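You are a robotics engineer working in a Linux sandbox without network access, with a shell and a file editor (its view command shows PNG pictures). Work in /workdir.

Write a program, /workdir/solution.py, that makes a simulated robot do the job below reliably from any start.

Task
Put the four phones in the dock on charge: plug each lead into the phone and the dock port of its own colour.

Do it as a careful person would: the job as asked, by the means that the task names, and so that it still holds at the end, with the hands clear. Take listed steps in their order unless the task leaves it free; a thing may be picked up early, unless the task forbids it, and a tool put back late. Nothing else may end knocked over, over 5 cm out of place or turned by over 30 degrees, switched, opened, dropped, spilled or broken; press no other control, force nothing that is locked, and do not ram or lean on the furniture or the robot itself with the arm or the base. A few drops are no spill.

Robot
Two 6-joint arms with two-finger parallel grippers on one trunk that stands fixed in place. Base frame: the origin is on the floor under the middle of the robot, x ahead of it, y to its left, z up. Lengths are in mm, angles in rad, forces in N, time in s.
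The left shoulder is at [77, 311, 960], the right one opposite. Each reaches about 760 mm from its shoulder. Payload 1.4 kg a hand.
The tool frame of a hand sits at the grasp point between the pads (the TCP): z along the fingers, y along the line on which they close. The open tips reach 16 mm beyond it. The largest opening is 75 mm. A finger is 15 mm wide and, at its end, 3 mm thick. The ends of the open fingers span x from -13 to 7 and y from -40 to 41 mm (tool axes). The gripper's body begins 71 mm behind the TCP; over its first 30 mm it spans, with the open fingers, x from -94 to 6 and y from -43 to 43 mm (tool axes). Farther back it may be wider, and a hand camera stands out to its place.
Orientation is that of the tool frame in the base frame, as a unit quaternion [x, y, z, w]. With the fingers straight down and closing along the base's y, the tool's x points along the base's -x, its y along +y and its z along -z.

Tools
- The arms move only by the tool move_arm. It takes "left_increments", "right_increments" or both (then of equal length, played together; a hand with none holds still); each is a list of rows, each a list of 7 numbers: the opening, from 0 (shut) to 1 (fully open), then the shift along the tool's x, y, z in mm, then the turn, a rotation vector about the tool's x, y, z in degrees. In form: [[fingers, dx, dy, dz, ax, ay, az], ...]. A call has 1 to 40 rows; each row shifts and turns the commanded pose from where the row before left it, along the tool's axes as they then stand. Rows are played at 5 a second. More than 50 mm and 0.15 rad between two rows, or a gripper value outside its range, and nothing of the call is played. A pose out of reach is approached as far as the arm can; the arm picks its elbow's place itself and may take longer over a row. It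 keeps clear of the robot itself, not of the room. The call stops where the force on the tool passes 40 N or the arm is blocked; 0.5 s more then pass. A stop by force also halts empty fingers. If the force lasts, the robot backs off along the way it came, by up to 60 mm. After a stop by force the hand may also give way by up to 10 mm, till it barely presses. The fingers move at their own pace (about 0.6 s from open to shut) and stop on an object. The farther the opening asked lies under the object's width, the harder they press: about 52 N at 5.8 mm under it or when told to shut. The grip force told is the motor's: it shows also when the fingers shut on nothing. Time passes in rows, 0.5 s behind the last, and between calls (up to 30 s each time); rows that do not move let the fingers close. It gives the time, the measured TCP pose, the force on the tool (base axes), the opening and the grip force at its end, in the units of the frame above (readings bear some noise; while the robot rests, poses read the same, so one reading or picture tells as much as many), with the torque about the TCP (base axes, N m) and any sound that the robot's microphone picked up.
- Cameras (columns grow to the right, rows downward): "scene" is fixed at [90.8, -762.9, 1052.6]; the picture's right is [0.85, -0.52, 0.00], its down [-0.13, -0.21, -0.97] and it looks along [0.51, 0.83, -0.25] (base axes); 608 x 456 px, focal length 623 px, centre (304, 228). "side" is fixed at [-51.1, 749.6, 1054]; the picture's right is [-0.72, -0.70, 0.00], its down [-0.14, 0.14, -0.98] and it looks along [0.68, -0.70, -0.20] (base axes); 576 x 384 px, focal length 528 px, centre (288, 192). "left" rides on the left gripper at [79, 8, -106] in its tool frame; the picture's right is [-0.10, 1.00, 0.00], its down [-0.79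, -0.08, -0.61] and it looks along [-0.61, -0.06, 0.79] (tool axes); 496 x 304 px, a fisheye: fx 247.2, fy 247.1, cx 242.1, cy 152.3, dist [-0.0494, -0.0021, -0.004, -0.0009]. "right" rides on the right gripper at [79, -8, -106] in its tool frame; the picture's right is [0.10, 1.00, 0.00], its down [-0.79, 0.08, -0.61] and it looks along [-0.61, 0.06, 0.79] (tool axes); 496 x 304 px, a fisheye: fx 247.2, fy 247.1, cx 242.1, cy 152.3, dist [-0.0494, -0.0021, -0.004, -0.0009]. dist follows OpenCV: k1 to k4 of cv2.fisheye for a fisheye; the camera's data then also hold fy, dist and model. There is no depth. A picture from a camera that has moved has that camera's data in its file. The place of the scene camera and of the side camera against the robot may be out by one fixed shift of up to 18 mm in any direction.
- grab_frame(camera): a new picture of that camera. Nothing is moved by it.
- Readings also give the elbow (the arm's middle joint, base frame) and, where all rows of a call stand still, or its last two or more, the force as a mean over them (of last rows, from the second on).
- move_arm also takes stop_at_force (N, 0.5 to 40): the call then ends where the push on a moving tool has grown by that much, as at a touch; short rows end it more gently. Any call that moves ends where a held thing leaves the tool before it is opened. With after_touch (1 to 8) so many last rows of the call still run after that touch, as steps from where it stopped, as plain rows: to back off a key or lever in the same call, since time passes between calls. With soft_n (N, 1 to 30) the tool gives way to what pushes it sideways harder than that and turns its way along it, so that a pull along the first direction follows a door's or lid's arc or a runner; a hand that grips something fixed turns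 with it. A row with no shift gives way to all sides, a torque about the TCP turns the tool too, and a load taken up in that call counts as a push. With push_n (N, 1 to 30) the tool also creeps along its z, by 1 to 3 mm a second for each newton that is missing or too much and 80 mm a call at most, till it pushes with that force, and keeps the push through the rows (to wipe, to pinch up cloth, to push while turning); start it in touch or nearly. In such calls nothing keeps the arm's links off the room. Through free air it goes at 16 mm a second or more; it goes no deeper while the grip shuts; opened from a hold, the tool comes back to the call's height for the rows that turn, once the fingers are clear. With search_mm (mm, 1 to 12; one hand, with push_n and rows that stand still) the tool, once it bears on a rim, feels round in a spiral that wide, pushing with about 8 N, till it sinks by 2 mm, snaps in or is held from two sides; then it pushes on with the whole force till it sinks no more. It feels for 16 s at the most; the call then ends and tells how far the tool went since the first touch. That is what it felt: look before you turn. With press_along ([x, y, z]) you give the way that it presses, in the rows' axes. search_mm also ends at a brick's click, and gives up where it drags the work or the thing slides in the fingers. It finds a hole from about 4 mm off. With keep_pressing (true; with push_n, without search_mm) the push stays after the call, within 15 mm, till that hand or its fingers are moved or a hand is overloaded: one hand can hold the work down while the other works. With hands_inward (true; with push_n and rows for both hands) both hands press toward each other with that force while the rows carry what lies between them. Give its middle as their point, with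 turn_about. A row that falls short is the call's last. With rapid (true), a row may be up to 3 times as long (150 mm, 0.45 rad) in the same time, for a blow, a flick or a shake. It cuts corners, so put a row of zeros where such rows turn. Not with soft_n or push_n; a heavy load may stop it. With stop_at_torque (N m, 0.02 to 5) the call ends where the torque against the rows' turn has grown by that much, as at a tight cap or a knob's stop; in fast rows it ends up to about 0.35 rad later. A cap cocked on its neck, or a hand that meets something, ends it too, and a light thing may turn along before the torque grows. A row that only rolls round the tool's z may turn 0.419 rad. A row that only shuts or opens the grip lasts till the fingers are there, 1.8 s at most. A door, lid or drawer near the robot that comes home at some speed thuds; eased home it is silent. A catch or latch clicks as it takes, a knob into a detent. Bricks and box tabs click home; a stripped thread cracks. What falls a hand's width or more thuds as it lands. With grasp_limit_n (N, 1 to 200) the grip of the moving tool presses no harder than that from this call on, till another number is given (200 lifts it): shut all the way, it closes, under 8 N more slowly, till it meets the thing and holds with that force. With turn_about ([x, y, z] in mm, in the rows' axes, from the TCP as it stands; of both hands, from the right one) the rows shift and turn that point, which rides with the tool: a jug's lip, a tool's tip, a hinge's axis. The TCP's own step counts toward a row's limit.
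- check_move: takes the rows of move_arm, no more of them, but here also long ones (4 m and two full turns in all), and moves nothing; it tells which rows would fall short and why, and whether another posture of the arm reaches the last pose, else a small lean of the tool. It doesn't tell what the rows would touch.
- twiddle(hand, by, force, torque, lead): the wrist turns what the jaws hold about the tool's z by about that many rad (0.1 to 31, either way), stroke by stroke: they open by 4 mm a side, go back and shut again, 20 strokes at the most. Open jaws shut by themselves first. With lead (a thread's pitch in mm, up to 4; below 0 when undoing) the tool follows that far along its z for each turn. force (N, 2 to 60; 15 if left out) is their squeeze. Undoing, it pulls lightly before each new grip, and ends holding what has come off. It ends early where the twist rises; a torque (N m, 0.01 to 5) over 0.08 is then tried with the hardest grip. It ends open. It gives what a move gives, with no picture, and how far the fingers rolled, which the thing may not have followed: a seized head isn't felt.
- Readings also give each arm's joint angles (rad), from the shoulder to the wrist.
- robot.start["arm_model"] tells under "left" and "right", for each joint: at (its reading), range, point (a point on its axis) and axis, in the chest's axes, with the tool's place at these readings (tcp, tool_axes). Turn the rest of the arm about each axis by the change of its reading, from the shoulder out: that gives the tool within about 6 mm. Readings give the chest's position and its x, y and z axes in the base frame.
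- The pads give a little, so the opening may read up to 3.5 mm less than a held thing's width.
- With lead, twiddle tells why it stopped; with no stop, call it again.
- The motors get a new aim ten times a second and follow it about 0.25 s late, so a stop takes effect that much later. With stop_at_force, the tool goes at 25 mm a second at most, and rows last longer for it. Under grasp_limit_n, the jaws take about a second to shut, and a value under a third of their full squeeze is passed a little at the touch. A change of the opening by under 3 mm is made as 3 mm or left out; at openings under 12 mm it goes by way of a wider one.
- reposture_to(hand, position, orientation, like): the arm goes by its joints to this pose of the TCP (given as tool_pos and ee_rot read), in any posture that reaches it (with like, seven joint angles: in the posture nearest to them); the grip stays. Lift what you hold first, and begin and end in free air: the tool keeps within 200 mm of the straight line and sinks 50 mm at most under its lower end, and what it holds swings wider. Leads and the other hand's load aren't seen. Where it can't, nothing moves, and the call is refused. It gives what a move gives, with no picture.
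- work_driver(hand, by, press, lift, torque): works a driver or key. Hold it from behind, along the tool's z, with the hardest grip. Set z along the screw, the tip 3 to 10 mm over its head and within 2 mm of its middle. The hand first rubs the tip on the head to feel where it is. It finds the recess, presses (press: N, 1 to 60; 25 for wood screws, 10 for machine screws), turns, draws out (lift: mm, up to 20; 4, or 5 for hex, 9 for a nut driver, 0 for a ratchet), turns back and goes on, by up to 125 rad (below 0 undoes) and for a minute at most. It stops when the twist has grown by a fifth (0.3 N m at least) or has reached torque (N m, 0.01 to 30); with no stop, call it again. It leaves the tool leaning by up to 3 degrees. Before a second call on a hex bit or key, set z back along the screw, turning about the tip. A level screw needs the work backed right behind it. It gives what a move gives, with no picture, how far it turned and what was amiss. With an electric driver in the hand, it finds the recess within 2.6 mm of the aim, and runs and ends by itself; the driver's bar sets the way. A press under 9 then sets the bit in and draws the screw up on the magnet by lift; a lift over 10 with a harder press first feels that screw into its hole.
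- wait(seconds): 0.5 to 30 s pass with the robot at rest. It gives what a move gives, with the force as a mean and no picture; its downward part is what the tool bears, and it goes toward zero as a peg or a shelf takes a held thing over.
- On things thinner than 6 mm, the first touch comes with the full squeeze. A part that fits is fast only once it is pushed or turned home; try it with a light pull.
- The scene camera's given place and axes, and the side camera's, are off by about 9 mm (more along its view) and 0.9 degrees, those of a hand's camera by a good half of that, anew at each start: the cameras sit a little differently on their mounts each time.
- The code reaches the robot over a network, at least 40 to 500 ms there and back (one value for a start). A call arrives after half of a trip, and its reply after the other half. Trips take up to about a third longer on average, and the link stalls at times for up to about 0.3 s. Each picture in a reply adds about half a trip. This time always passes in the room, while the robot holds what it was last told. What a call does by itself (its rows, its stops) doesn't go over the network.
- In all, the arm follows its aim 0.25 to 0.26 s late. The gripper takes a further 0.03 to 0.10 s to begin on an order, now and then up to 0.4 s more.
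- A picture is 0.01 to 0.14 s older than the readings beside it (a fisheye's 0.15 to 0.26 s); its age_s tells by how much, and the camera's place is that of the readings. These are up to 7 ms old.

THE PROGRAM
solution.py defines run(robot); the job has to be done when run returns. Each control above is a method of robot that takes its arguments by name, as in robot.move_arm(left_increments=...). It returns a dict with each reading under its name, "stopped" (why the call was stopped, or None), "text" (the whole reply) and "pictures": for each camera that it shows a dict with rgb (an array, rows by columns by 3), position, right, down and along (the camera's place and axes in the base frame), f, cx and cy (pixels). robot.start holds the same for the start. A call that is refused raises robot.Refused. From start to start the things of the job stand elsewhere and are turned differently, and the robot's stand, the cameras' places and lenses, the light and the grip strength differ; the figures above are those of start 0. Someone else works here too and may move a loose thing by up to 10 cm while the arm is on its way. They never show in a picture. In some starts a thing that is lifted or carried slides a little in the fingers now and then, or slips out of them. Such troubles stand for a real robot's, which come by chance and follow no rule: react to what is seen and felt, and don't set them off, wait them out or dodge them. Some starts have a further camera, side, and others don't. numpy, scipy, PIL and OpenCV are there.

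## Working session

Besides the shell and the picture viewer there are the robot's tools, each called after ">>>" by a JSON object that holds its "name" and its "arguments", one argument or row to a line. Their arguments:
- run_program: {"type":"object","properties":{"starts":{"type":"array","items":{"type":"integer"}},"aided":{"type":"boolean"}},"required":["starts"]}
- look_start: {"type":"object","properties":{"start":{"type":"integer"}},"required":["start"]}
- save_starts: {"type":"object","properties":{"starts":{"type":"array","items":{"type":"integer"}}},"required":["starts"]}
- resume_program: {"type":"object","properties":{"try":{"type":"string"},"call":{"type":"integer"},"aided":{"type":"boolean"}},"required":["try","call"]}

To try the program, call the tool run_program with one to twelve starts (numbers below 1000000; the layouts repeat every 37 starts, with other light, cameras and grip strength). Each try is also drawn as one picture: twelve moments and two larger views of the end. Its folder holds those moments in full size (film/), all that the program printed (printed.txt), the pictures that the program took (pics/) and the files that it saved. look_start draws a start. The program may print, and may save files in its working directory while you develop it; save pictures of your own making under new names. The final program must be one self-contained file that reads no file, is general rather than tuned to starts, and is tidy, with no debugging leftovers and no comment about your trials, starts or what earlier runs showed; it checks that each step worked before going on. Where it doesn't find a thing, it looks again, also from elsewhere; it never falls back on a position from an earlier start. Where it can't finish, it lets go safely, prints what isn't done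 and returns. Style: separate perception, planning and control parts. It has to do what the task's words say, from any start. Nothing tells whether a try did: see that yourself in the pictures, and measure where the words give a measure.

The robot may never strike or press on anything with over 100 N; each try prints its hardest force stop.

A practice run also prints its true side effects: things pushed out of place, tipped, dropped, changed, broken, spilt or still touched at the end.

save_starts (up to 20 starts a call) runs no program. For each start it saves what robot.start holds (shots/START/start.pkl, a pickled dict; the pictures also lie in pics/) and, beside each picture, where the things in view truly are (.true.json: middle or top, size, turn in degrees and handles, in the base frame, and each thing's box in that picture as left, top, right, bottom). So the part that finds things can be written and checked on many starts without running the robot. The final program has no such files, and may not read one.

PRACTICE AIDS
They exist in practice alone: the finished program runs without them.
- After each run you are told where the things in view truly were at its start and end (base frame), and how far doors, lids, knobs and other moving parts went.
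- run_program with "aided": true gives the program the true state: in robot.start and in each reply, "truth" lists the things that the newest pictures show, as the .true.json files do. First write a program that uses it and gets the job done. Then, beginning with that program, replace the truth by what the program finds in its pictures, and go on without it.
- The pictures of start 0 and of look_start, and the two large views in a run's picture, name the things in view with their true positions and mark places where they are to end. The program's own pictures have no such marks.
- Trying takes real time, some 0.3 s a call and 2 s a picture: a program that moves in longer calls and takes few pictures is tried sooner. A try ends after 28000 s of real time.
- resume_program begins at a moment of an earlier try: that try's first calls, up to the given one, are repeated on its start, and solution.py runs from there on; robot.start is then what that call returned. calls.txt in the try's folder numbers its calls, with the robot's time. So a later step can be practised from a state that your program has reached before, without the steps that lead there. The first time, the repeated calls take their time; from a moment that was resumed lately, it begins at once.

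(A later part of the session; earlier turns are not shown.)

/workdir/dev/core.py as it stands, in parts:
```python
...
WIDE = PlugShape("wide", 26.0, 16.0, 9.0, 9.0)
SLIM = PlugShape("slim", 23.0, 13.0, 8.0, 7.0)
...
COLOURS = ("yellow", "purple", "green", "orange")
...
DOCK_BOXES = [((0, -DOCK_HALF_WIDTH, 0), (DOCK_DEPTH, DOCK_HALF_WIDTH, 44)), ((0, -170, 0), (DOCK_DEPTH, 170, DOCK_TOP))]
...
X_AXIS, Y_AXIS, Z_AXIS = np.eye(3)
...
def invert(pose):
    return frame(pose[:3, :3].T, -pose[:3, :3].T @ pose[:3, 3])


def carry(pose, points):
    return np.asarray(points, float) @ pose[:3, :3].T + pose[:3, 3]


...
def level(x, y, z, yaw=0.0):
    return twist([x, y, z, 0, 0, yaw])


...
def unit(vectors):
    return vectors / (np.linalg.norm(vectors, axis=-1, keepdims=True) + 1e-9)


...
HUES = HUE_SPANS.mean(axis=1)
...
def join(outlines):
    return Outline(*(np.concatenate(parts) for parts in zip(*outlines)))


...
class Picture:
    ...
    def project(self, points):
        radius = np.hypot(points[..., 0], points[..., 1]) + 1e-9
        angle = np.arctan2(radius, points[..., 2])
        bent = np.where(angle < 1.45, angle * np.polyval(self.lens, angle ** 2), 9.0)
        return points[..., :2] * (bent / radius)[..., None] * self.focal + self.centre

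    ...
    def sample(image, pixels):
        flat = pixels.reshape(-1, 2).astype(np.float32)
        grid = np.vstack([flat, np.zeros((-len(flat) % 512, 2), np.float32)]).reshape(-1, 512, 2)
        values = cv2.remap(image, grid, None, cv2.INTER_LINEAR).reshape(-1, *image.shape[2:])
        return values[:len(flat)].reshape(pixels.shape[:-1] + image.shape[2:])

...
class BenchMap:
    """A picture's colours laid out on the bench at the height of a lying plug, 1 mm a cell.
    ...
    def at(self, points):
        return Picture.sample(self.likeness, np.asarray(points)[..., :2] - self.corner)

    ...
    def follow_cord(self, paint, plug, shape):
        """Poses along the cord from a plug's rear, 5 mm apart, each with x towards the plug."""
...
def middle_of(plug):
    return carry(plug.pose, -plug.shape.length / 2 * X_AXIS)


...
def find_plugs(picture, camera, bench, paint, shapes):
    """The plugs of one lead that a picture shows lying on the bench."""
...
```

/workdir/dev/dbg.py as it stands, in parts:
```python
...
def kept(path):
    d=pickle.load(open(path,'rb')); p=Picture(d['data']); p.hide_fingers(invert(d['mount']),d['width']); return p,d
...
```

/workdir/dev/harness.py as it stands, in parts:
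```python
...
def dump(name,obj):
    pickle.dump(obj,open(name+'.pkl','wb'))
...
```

View /workdir/v/a.png

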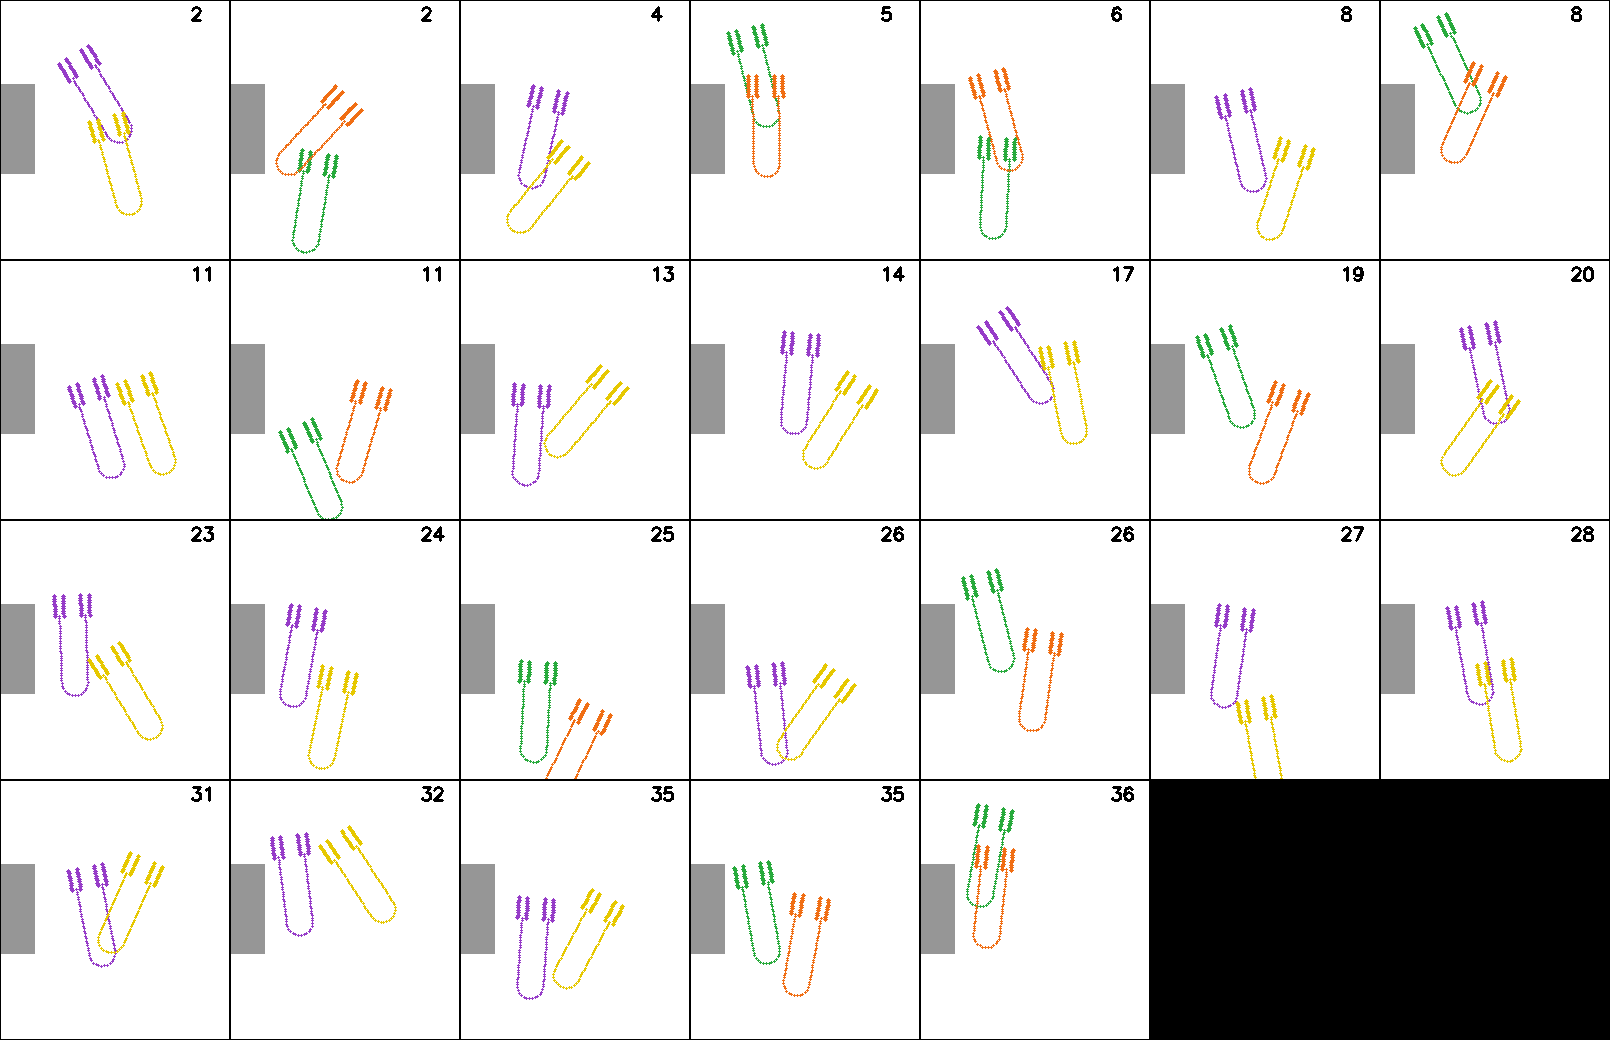

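```bash
cd /workdir; cat dev/top.py; ls runs | tail -80 | tr '\n' ' '; for r in 053_start65 053_start73 053_start94 041_start54; do echo $r; grep -m3 -n "plugs" runs/$r/out.txt | cut -c1-200; grep -m2 "plugs green" runs/$r/out.txt | cut -c1-200; done
```

```text
"""top.py out RUN:call:side ... : bench seen from above beside the dock"""
from dbg import *
ims=[]
for a in sys.argv[2:]:
    run,n,s=a.split(':'); s=int(s)
    f=sorted(glob.glob(f'/workdir/runs/{run}/[0-9]*_*t.pkl'),key=lambda f:abs(int(f.split('/')[-1].split('_')[0])-int(n)+.1))[0]
    p,d=kept(f); cam=d['hand']@d['mount']
    y,x=np.meshgrid(np.arange(130,430,.6),np.arange(280,-110,-.6))
    uv=p.project(carry(invert(cam),np.dstack([x,s*y,0*x+2])))
    im=(255*(Picture.sample(p.rgb,uv).clip(0,255)/255)**.8).astype(np.uint8)[...,::-1].copy()
    cv2.rectangle(im,(-5,int((280-144)/.6)),(int(55/.6),int(280/.6)),(0,0,255),1)
    cv2.putText(im,f'{run} {n}',(3,20),0,.55,(0,0,255),2); ims.append(im)
cv2.imwrite('/workdir/v/'+sys.argv[1],grid(ims,min(3,len(ims))))
032_start6 032_start9 033_start11 033_start14 033_start15 033_start16 033_start2 033_start24 033_start29 033_start31 033_start33 033_start34 033_start35 033_start8 034_start2 034_start25 034_start7 035_start7 036_start37 036_start38 036_start40 036_start41 036_start42 036_start43 036_start44 036_start45 036_start46 036_start47 036_start48 036_start49 037_start49 038_start15 039_start15 040_start50 040_start51 041_start51 041_start53 041_start54 041_start55 041_start56 041_start57 041_start58 041_start59 041_start60 041_start61 041_start62 041_start63 042_start15 043_start15 044_start15 045_start15 046_start15 047_start15 047_start51 047_start59 048_start51 049_start51 050_start29 050_start43 050_start51 051_start15 052_start15 053_start64 053_start65 053_start66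 053_start67 053_start68 053_start69 053_start70 053_start71 053_start72 053_start73 053_start94 053_start99 054_start65 055_start65 056_start65 057_start65 058_start71 059_start65 053_start65
9:   53 plugs purple [('wide', array([138., 290.,   4.,  -8.]), 0.91, 315), ('slim', array([132., 248.,   4.,  -9.]), 0.9, 313)]
12:   56 plugs purple [('slim', array([132., 247.,   3.,  -9.]), 0.79, 168), ('wide', array([140., 289.,   3., -10.]), 0.81, 173)]
30:   111 plugs purple [('wide', array([ 19., 275.,   5.,  55.]), 0.96, 320)]
   706 plugs green [('wide', array([  91., -240.,    4.,   18.]), 0.89, 306), ('slim', array([ 103., -281.,    4.,   13.]), 0.85, 305)]
   709 plugs green [('slim', array([ 104., -282.,    3.,   15.]), 0.61, 176), ('wide', array([  92., -240.,    3.,   17.]), 0.77, 175)]
053_start73
9:   53 plugs purple [('slim', array([183., 214.,   4.,   3.]), 0.62, 359), ('wide', array([178., 255.,   4.,   4.]), 0.76, 348)]
12:   56 plugs purple [('slim', array([183., 212.,   3.,   5.]), 0.73, 174), ('wide', array([178., 255.,   4.,   7.]), 0.86, 174)]
28:   117 plugs purple [('wide', array([-21., 230.,   4.,  52.]), 0.94, 300)]
   293 plugs green [('wide', array([ 235., -230.,    4.,   -7.]), 0.81, 392), ('slim', array([ 228., -271.,    4.,   -6.]), 0.7, 383)]
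   296 plugs green [('slim', array([ 224., -270.,    3.,  -13.]), 0.53, 170), ('wide', array([ 232., -228.,    2.,   -9.]), 0.68, 171)]
053_start94
10:   53 plugs purple [('slim', array([165., 270.,   4., -11.]), 0.92, 337), ('wide', array([174., 312.,   4., -10.]), 0.89, 342)]
13:   56 plugs purple [('slim', array([165., 269.,   3., -13.]), 0.67, 168), ('wide', array([174., 311.,   3., -12.]), 0.83, 171)]
30:   115 plugs purple [('wide', array([ 21., 266.,   4.,  43.]), 0.97, 312)]
   302 plugs green [('wide', array([  15., -215.,    4.,    4.]), 0.76, 271), ('slim', array([  17., -258.,    3.,    5.]), 0.81, 264)]
   305 plugs green [('slim', array([  17., -258.,    3.,   -0.]), 0.52, 166), ('wide', array([  17., -214.,    2.,    3.]), 0.77, 166)]
041_start54
10:   53 plugs purple [('wide', array([188., 268.,   3., -30.]), 0.75, 335), ('slim', array([166., 234.,   4., -29.]), 0.78, 325)]
13:   56 plugs purple [('wide', array([189., 271.,   1., -31.]), 0.57, 171), ('slim', array([168., 235.,   1., -33.]), 0.45, 167)]
31:   121 plugs purple [('wide', array([-34., 235.,   4.,  53.]), 0.91, 280)]
   314 plugs green [('wide', array([ 122., -239.,    4.,   -0.]), 0.86, 315), ('slim', array([ 120., -281.,    4.,   -0.]), 0.9, 311)]
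   317 plugs green [('slim', array([ 120., -282.,    4.,   -3.]), 0.56, 175), ('wide', array([ 122., -239.,    3.,   -2.]), 0.86, 173)]
```

```bash
cd /workdir/dev; python - <<'X'
import re,glob,subprocess
args=[]
for run,col,s in (('053_start65','purple',1),('053_start73','green',-1),('053_start94','purple',1),('041_start54','purple',1),('036_start41','purple',1),('036_start42','green',-1)):
    n=re.search(r'(\d+) plugs '+col,open(f'/workdir/runs/{run}/out.txt').read()).group(1)
    args.append(f'{run}:{n}:{s}')
print(args); subprocess.run(['python','top.py','a.png']+args)
X
```

```text
['053_start65:53:1', '053_start73:293:-1', '053_start94:53:1', '041_start54:53:1', '036_start41:125:1', '036_start42:376:-1']
```

View /workdir/v/a.png

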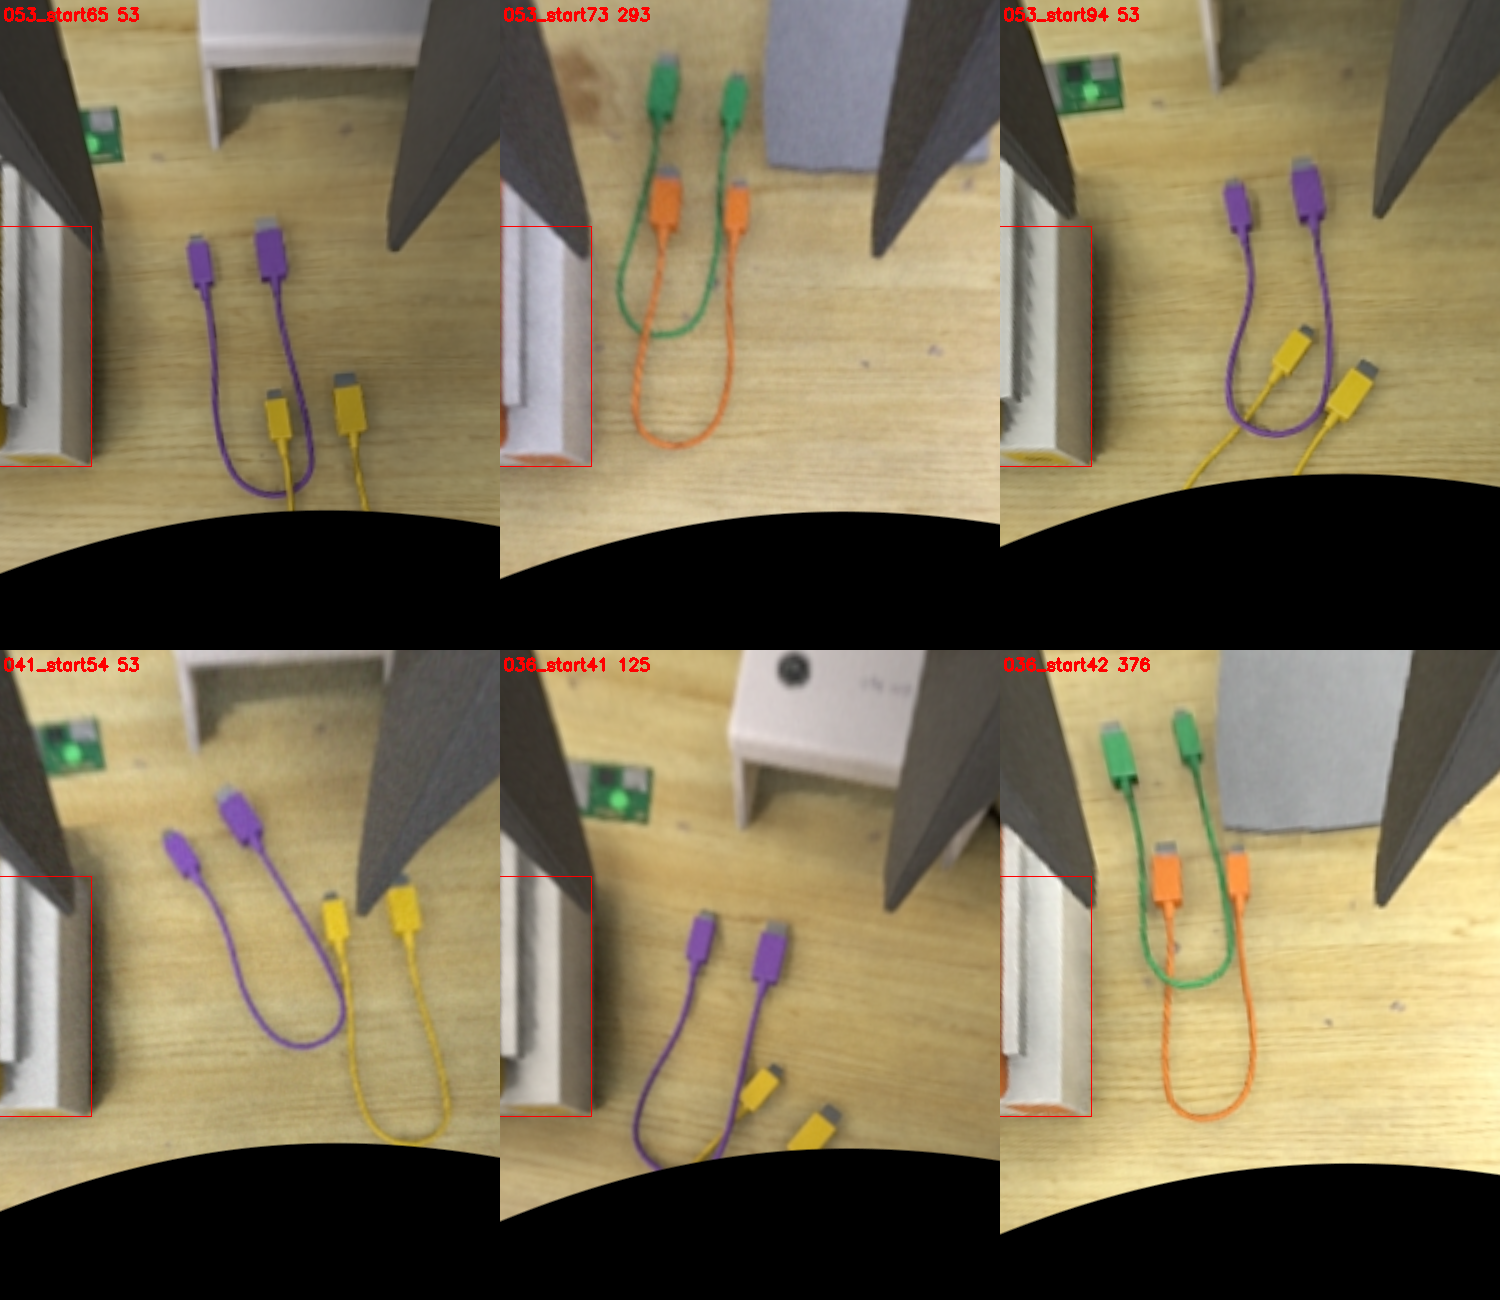

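```bash
cd /workdir; for d in runs/0[2-5]*; do s=${d##*start}; l=$((s%37)); case $l in 2|4|5|8|17|20|28|36) f=$d/out.txt; [ -f $f ] && grep -q FINISHED $f && echo "L$l $(basename $d) $(grep FINISHED $f | cut -c1-22) picks $(grep -c '^[0-9]* picked' $f) trouble $(grep -c TROUBLE $f) pops $(grep -c 'pop' $f) stops $(grep -c '!!' $f)";; esac; done | sort -V
```

```text
L2 031_start2 FINISHED 5 calls 638 c picks 7 trouble 0 pops 0 stops 0
L2 033_start2 FINISHED 7 calls 607 c picks 7 trouble 0 pops 0 stops 0
L2 034_start2 FINISHED 7 calls 848 c picks 12 trouble 1 pops 1 stops 0
L4 031_start4 FINISHED 8 calls 883 c picks 10 trouble 2 pops 0 stops 1
L4 036_start41 FINISHED 8 calls 759 c picks 8 trouble 0 pops 0 stops 2
L5 020_start5 FINISHED 6 calls 911 c picks 7 trouble 19 pops 0 stops 7
L5 023_start5 FINISHED 7 calls 684 c picks 8 trouble 1 pops 0 stops 0
L5 025_start5 FINISHED 8 calls 658 c picks 11 trouble 0 pops 0 stops 1
L5 036_start42 FINISHED 8 calls 673 c picks 10 trouble 0 pops 0 stops 0
L8 031_start8 FINISHED 7 calls 833 c picks 9 trouble 0 pops 0 stops 0
L8 033_start8 FINISHED 8 calls 623 c picks 8 trouble 0 pops 0 stops 0
L8 036_start45 FINISHED 8 calls 585 c picks 8 trouble 0 pops 0 stops 0
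L17 023_start17 FINISHED 8 calls 829 c picks 8 trouble 2 pops 1 stops 2
L17 027_start17 FINISHED 8 calls 575 c picks 8 trouble 0 pops 0 stops 0
L17 041_start54 FINISHED 8 calls 592 c picks 8 trouble 0 pops 0 stops 0
L20 031_start20 FINISHED 8 calls 606 c picks 8 trouble 0 pops 0 stops 0
L20 041_start57 FINISHED 6 calls 715 c picks 7 trouble 1 pops 1 stops 0
L20 053_start94 FINISHED 8 calls 593 c picks 8 trouble 0 pops 0 stops 0
L28 032_start28 FINISHED 8 calls 625 c picks 8 trouble 0 pops 0 stops 0
L28 053_start65 FINISHED 8 calls 1046  picks 13 trouble 6 pops 1 stops 2
L36 031_start36 FINISHED 8 calls 819 c picks 12 trouble 1 pops 0 stops 2
L36 053_start73 FINISHED 8 calls 726 c picks 9 trouble 0 pops 0 stops 0
```

```bash
cd /workdir/dev; python - <<'X'
import re,glob,subprocess
args=[]
for run,col,s in (('034_start2','purple',1),('034_start2','green',-1),('036_start45','green',-1),('036_start43','green',-1),('041_start63','purple',1),('053_start68','purple',1)):
    n=re.search(r'(\d+) plugs '+col,open(f'/workdir/runs/{run}/out.txt').read()).group(1)
    args.append(f'{run}:{n}:{s}')
print(args); subprocess.run(['python','top.py','a.png']+args)
X
```

```text
['034_start2:53:1', '034_start2:343:-1', '036_start45:314:-1', '036_start43:302:-1', '041_start63:53:1', '053_start68:53:1']
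```

View /workdir/v/a.png

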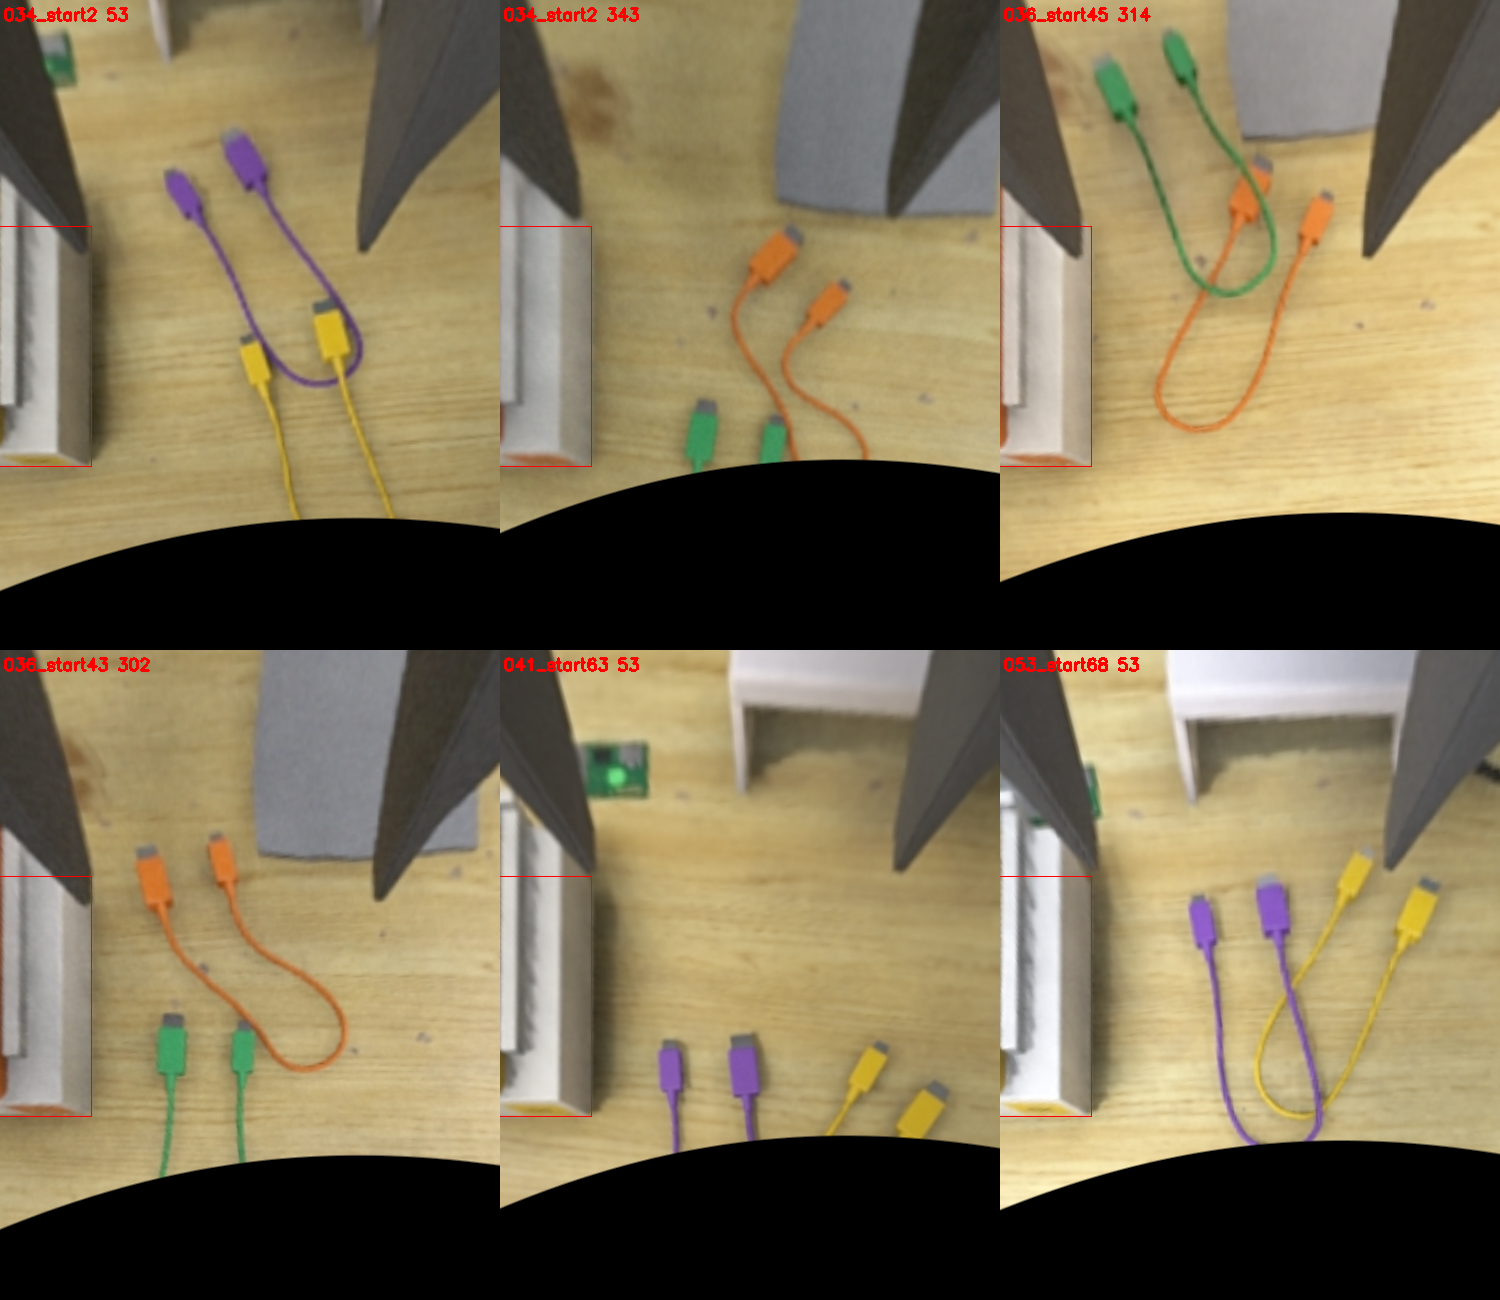

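```bash
cd /workdir/dev; grep -n "def kept" -A12 dbg.py; cat > y1.py <<'X'
from dbg import *
import re,os
def crossed(bench,paint,cord):
    spans=[site@level(x,0,0,yaw) for site in cord for x in (-2,-1,0,1,2) for yaw in range(30,151,15)]
    line=np.outer(np.arange(-7,7.1),X_AXIS)
    return bench.at(np.array([carry(span,line) for span in spans]))[...,paint].min(axis=1).max()
def strand(p): return carry(p.pose,np.outer(-np.arange(p.shape.length,150,4.),X_AXIS))
def one(run):
    txt=open(run+'/out.txt').read(); out=[]
    for col,i,o,s in(('purple',1,0,1),('green',2,3,-1)):
        m=re.search(r'(\d+) plugs '+col,txt)
        if not m: continue
        f=glob.glob(f'{run}/%03d_*t.pkl'%int(m.group(1)))
        if not f: continue
        p,d=kept(f[0]); cam=d['hand']@d['mount']
        bench=BenchMap(p,cam,DOCK_BOXES,cam[:3,3]+140*X_AXIS,260)
        I,O=(find_plugs(p,cam,bench,c,[WIDE,SLIM]) for c in(i,o))
        if not I: out.append(f'{col[0]} none'); continue
        S=np.vstack([strand(q) for q in I])
        inside=np.minimum(185-np.abs(S[:,1]),np.minimum(S[:,0],144-S[:,0])+8); k=inside.argmax()
        t=f'{col[0]}{len(I)}{len(O)}'
        if inside[k]>-10: t+=f' PIN {inside[k]:.0f}@{S[k,0]:.0f}'
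        for q in O:
            dist=np.linalg.norm((S-middle_of(q))[:,:2],axis=1).min()
            if dist<30: t+=f' {q.shape.name} d{dist:.0f} c{crossed(bench,i,bench.follow_cord(o,q.pose,q.shape)[:16]):.2f}'
        out.append(t)
    return f"L{int(run.split('start')[1])%37} {run.split('/')[-1]} "+' | '.join(out)
from multiprocessing import Pool
runs=[r for r in sorted(glob.glob('/workdir/runs/0*')) if r.split('/')[-1][:3] in('031','032','033','034','036','041','053') and os.path.exists(r+'/out.txt')]
for l in sorted(Pool(4).map(one,runs),key=lambda l:int(l.split()[0][1:])):
    if 'PIN' in l or ' d' in l: print(l)
X
nproc; time python y1.py
```

```text
28:def kept(path):
29-    d=pickle.load(open(path,'rb')); p=Picture(d['data']); p.hide_fingers(invert(d['mount']),d['width']); return p,d
30-def zoom(pic,centre,half,k,marks=(),gamma=.5):
31-    x0,y0=int(centre[0]-half[0]),int(centre[1]-half[1])
32-    im=cv2.warpAffine((255*(pic.rgb/255)**gamma).astype(np.uint8),np.array([[k,0,-k*x0+(k-1)/2],[0,k,-k*y0+(k-1)/2]],float),(2*half[0]*k,2*half[1]*k),flags=cv2.INTER_CUBIC)[...,::-1].copy()
33-    for uv,col in marks: dots(im,np.asarray(uv)-(x0,y0),k,col,20)
34-    return im
35-def plug_marks(pic,pose,shape,paint,masked=False):
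36-    o=plug_outline(shape,paint,invert(pose)[:3,3]); f,a,g,s=find_edges(pic,pose,o,3,masked,True)
37-    return [(pic.project(carry(pose,o.points)),(255,255,255)),(f[g],(0,255,0))]
2
L1 036_start38 p22 | g21 PIN -3@-8
L2 031_start2 p22 slim d14 c0.00 wide d6 c0.00 | g12
L2 033_start2 p22 slim d13 c0.00 wide d7 c0.00 | g12
L2 034_start2 p22 slim d11 c0.00 wide d4 c0.00 | g12
L4 031_start4 p22 slim d9 c0.87 | g22
L4 036_start41 p21 slim d10 c0.83 | g22
L5 036_start42 p20 | g22 slim d10 c0.00 wide d8 c0.04
L15 033_start15 p21 | g22 PIN 28@91
L16 033_start16 p20 PIN -6@-6 | g22
L16 041_start53 p20 PIN -7@-6 | g22
L17 041_start54 p22 slim d18 c0.00 | g22
L20 031_start20 p22 slim d16 c0.56 wide d3 c0.00 | g12
L20 041_start57 p22 slim d14 c0.77 wide d1 c0.00 | g12
L20 053_start94 p22 slim d15 c0.60 wide d2 c0.00 | g22
L21 041_start58 p20 | g22 PIN 0@150
L22 031_start22 p22 PIN 2@19 | g21 PIN -9@-14
L22 041_start59 p22 PIN 11@25 | g22 PIN -9@-17
L23 031_start23 p22 slim d18 c0.00 | g22
L23 041_start60 p22 slim d16 c0.00 | g22
L24 032_start24 p22 slim d23 c0.00 | g22
L24 033_start24 p22 slim d23 c0.00 | g22 PIN -9@116
L24 041_start61 p22 slim d22 c0.00 | g22
L28 032_start28 p22 slim d12 c0.00 | g22
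L28 053_start65 p22 slim d10 c0.00 | g22
L36 031_start36 p22 | g22 slim d8 c0.00 wide d11 c0.00
L36 053_start73 p22 | g22 slim d9 c0.00 wide d9 c0.00
real	3m47.537s
user	7m20.387s
sys	0m8.166s
```

```bash
cd /workdir/dev; cat > y2.py <<'X'
from dbg import *
import re,os
def one(run):
    txt=open(run+'/out.txt').read(); out=[]
    for col,i,o,s in(('purple',1,0,1),('green',2,3,-1)):
        m=re.search(r'(\d+) plugs '+col,txt)
        if not m: continue
        f=glob.glob(f'{run}/%03d_*t.pkl'%int(m.group(1)))
        if not f: continue
        p,d=kept(f[0]); cam=d['hand']@d['mount']
        bench=BenchMap(p,cam,DOCK_BOXES,cam[:3,3]+140*X_AXIS,260)
        I,O=(find_plugs(p,cam,bench,c,[WIDE,SLIM]) for c in(i,o))
        out.append((run.split('/')[-1],f[0],i,o,[(q.shape.name,q.pose) for q in I],[(q.shape.name,q.pose) for q in O]))
    return out
from multiprocessing import Pool
runs=[r for r in sorted(glob.glob('/workdir/runs/0*')) if r.split('/')[-1][:3] in('025','031','032','033','034','036','041','053') and os.path.exists(r+'/out.txt') and int(r.split('start')[1])%37 in (2,4,5,8,17,20,23,26,28,31,36,14,15,22,6,1,21)]
pickle.dump(sum(Pool(2).map(one,runs),[]),open('y2.pkl','wb'))
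X
time python y2.py
cat > y3.py <<'X'
from dbg import *
for run,f,i,o,I,O in sorted(pickle.load(open('y2.pkl','rb')),key=lambda e:int(e[0].split('start')[1])%37):
    if not O: continue
    p,d=kept(f); cam=d['hand']@d['mount']
    bench=BenchMap(p,cam,DOCK_BOXES,cam[:3,3]+140*X_AXIS,260)
    t=''
    for n,pose in O:
        shape=WIDE if n=='wide' else SLIM
        cord=bench.follow_cord(o,pose,shape)[:16]
        spans=[site@level(x,0,0,yaw) for site in cord for x in (-2,-1,0,1,2) for yaw in range(30,151,10)]
        s=np.arange(-9,9.1); line=np.outer(s,X_AXIS)
        pts=np.array([carry(sp,line) for sp in spans])+(0,0,3)
        pix=p.project(carry(invert(cam),pts))
        tint=p.sample(p.hue@unit(HUES[i]-HUES[o]).astype(np.float32),pix); seen=p.sample(p.visible,pix).min(axis=1)>.99
        if not seen.any(): continue
        tint=tint[seen]; tint-=np.median(tint[:,np.abs(s)>6])
        ends=tint[:,np.abs(s)>=5].min(axis=1); k=ends.argmax()
        t+=f'  {n} ends {ends[k]:.2f} mid {tint[k].min():.2f} best {tint.min(axis=1).max():.2f}' if ends[k]>0.04 else ''
    print(f'L{int(run.split("start")[1])%37}',run,COLOURS[i][0],len(I),len(O),t)
X
python y3.py
```

```text
L1 025_start1 p 2 2 
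L1 025_start1 g 2 1 
L1 036_start38 p 2 2 
L1 036_start38 g 2 1 
L2 031_start2 p 2 2   wide ends 0.55 mid -0.25 best -0.21
L2 031_start2 g 1 2 
L2 033_start2 p 2 2   wide ends 0.62 mid -0.30 best -0.26
L2 033_start2 g 1 2 
L2 034_start2 p 2 2   wide ends 0.65 mid -0.30 best -0.26
L2 034_start2 g 1 2 
L4 031_start4 p 2 2   slim ends 0.77 mid 0.62 best 0.75
L4 031_start4 g 2 2 
L4 036_start41 p 2 1   slim ends 0.83 mid 0.83 best 0.83
L4 036_start41 g 2 2 
L5 025_start5 g 2 2   wide ends 0.38 mid 0.19 best 0.30
L5 036_start42 g 2 2   wide ends 0.42 mid 0.22 best 0.30
L6 032_start6 p 2 2 
L6 032_start6 g 2 2 
L6 036_start43 p 2 2 
L6 036_start43 g 2 2 
L8 031_start8 p 2 2 
L8 031_start8 g 2 1 
L8 033_start8 p 2 2 
L8 033_start8 g 2 1 
L8 036_start45 p 2 2 
L8 036_start45 g 2 1 
L14 033_start14 p 2 2 
L14 033_start14 g 1 2 
L14 041_start51 p 2 2 
L14 041_start51 g 1 2 
L15 033_start15 p 2 1 
L15 033_start15 g 2 2 
L17 041_start54 p 2 2 
L17 041_start54 g 2 2 
L20 031_start20 p 2 2   slim ends 0.91 mid 0.60 best 0.64
L20 031_start20 g 1 2 
L20 041_start57 p 2 2   slim ends 0.84 mid 0.84 best 0.84
L20 041_start57 g 1 2 
L20 053_start94 p 2 2   slim ends 0.88 mid 0.59 best 0.75
L20 053_start94 g 2 2 
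L21 032_start21 g 1 2 
L21 041_start58 g 2 2 
L22 031_start22 p 2 2 
L22 031_start22 g 2 1 
L22 041_start59 p 2 2 
L22 041_start59 g 2 2 
L23 031_start23 p 2 2 
L23 031_start23 g 2 2 
L23 041_start60 p 2 2 
L23 041_start60 g 2 2 
L26 032_start26 p 2 2 
L26 032_start26 g 2 2 
L26 041_start63 p 2 1 
L26 041_start63 g 2 2 
L28 032_start28 p 2 2   slim ends 0.74 mid -0.40 best -0.32
L28 032_start28 g 2 2 
L28 053_start65 p 2 2   slim ends 0.88 mid -0.47 best -0.41
L28 053_start65 g 2 2 
L31 033_start31 p 2 2   slim ends 0.90 mid 0.90 best 0.90  wide ends 0.07 mid -0.59 best -0.52
L31 033_start31 g 2 2 
L31 053_start68 p 2 2   slim ends 0.89 mid 0.85 best 0.85  wide ends 0.08 mid -0.48 best -0.47
L31 053_start68 g 2 2 
L36 031_start36 p 2 2 
L36 031_start36 g 2 2   wide ends 0.25 mid -0.38 best -0.33
L36 053_start73 p 2 2 
L36 053_start73 g 2 2   wide ends 0.26 mid -0.37 best -0.34
real	2m3.892s
user	3m29.343s
sys	0m3.706s
```

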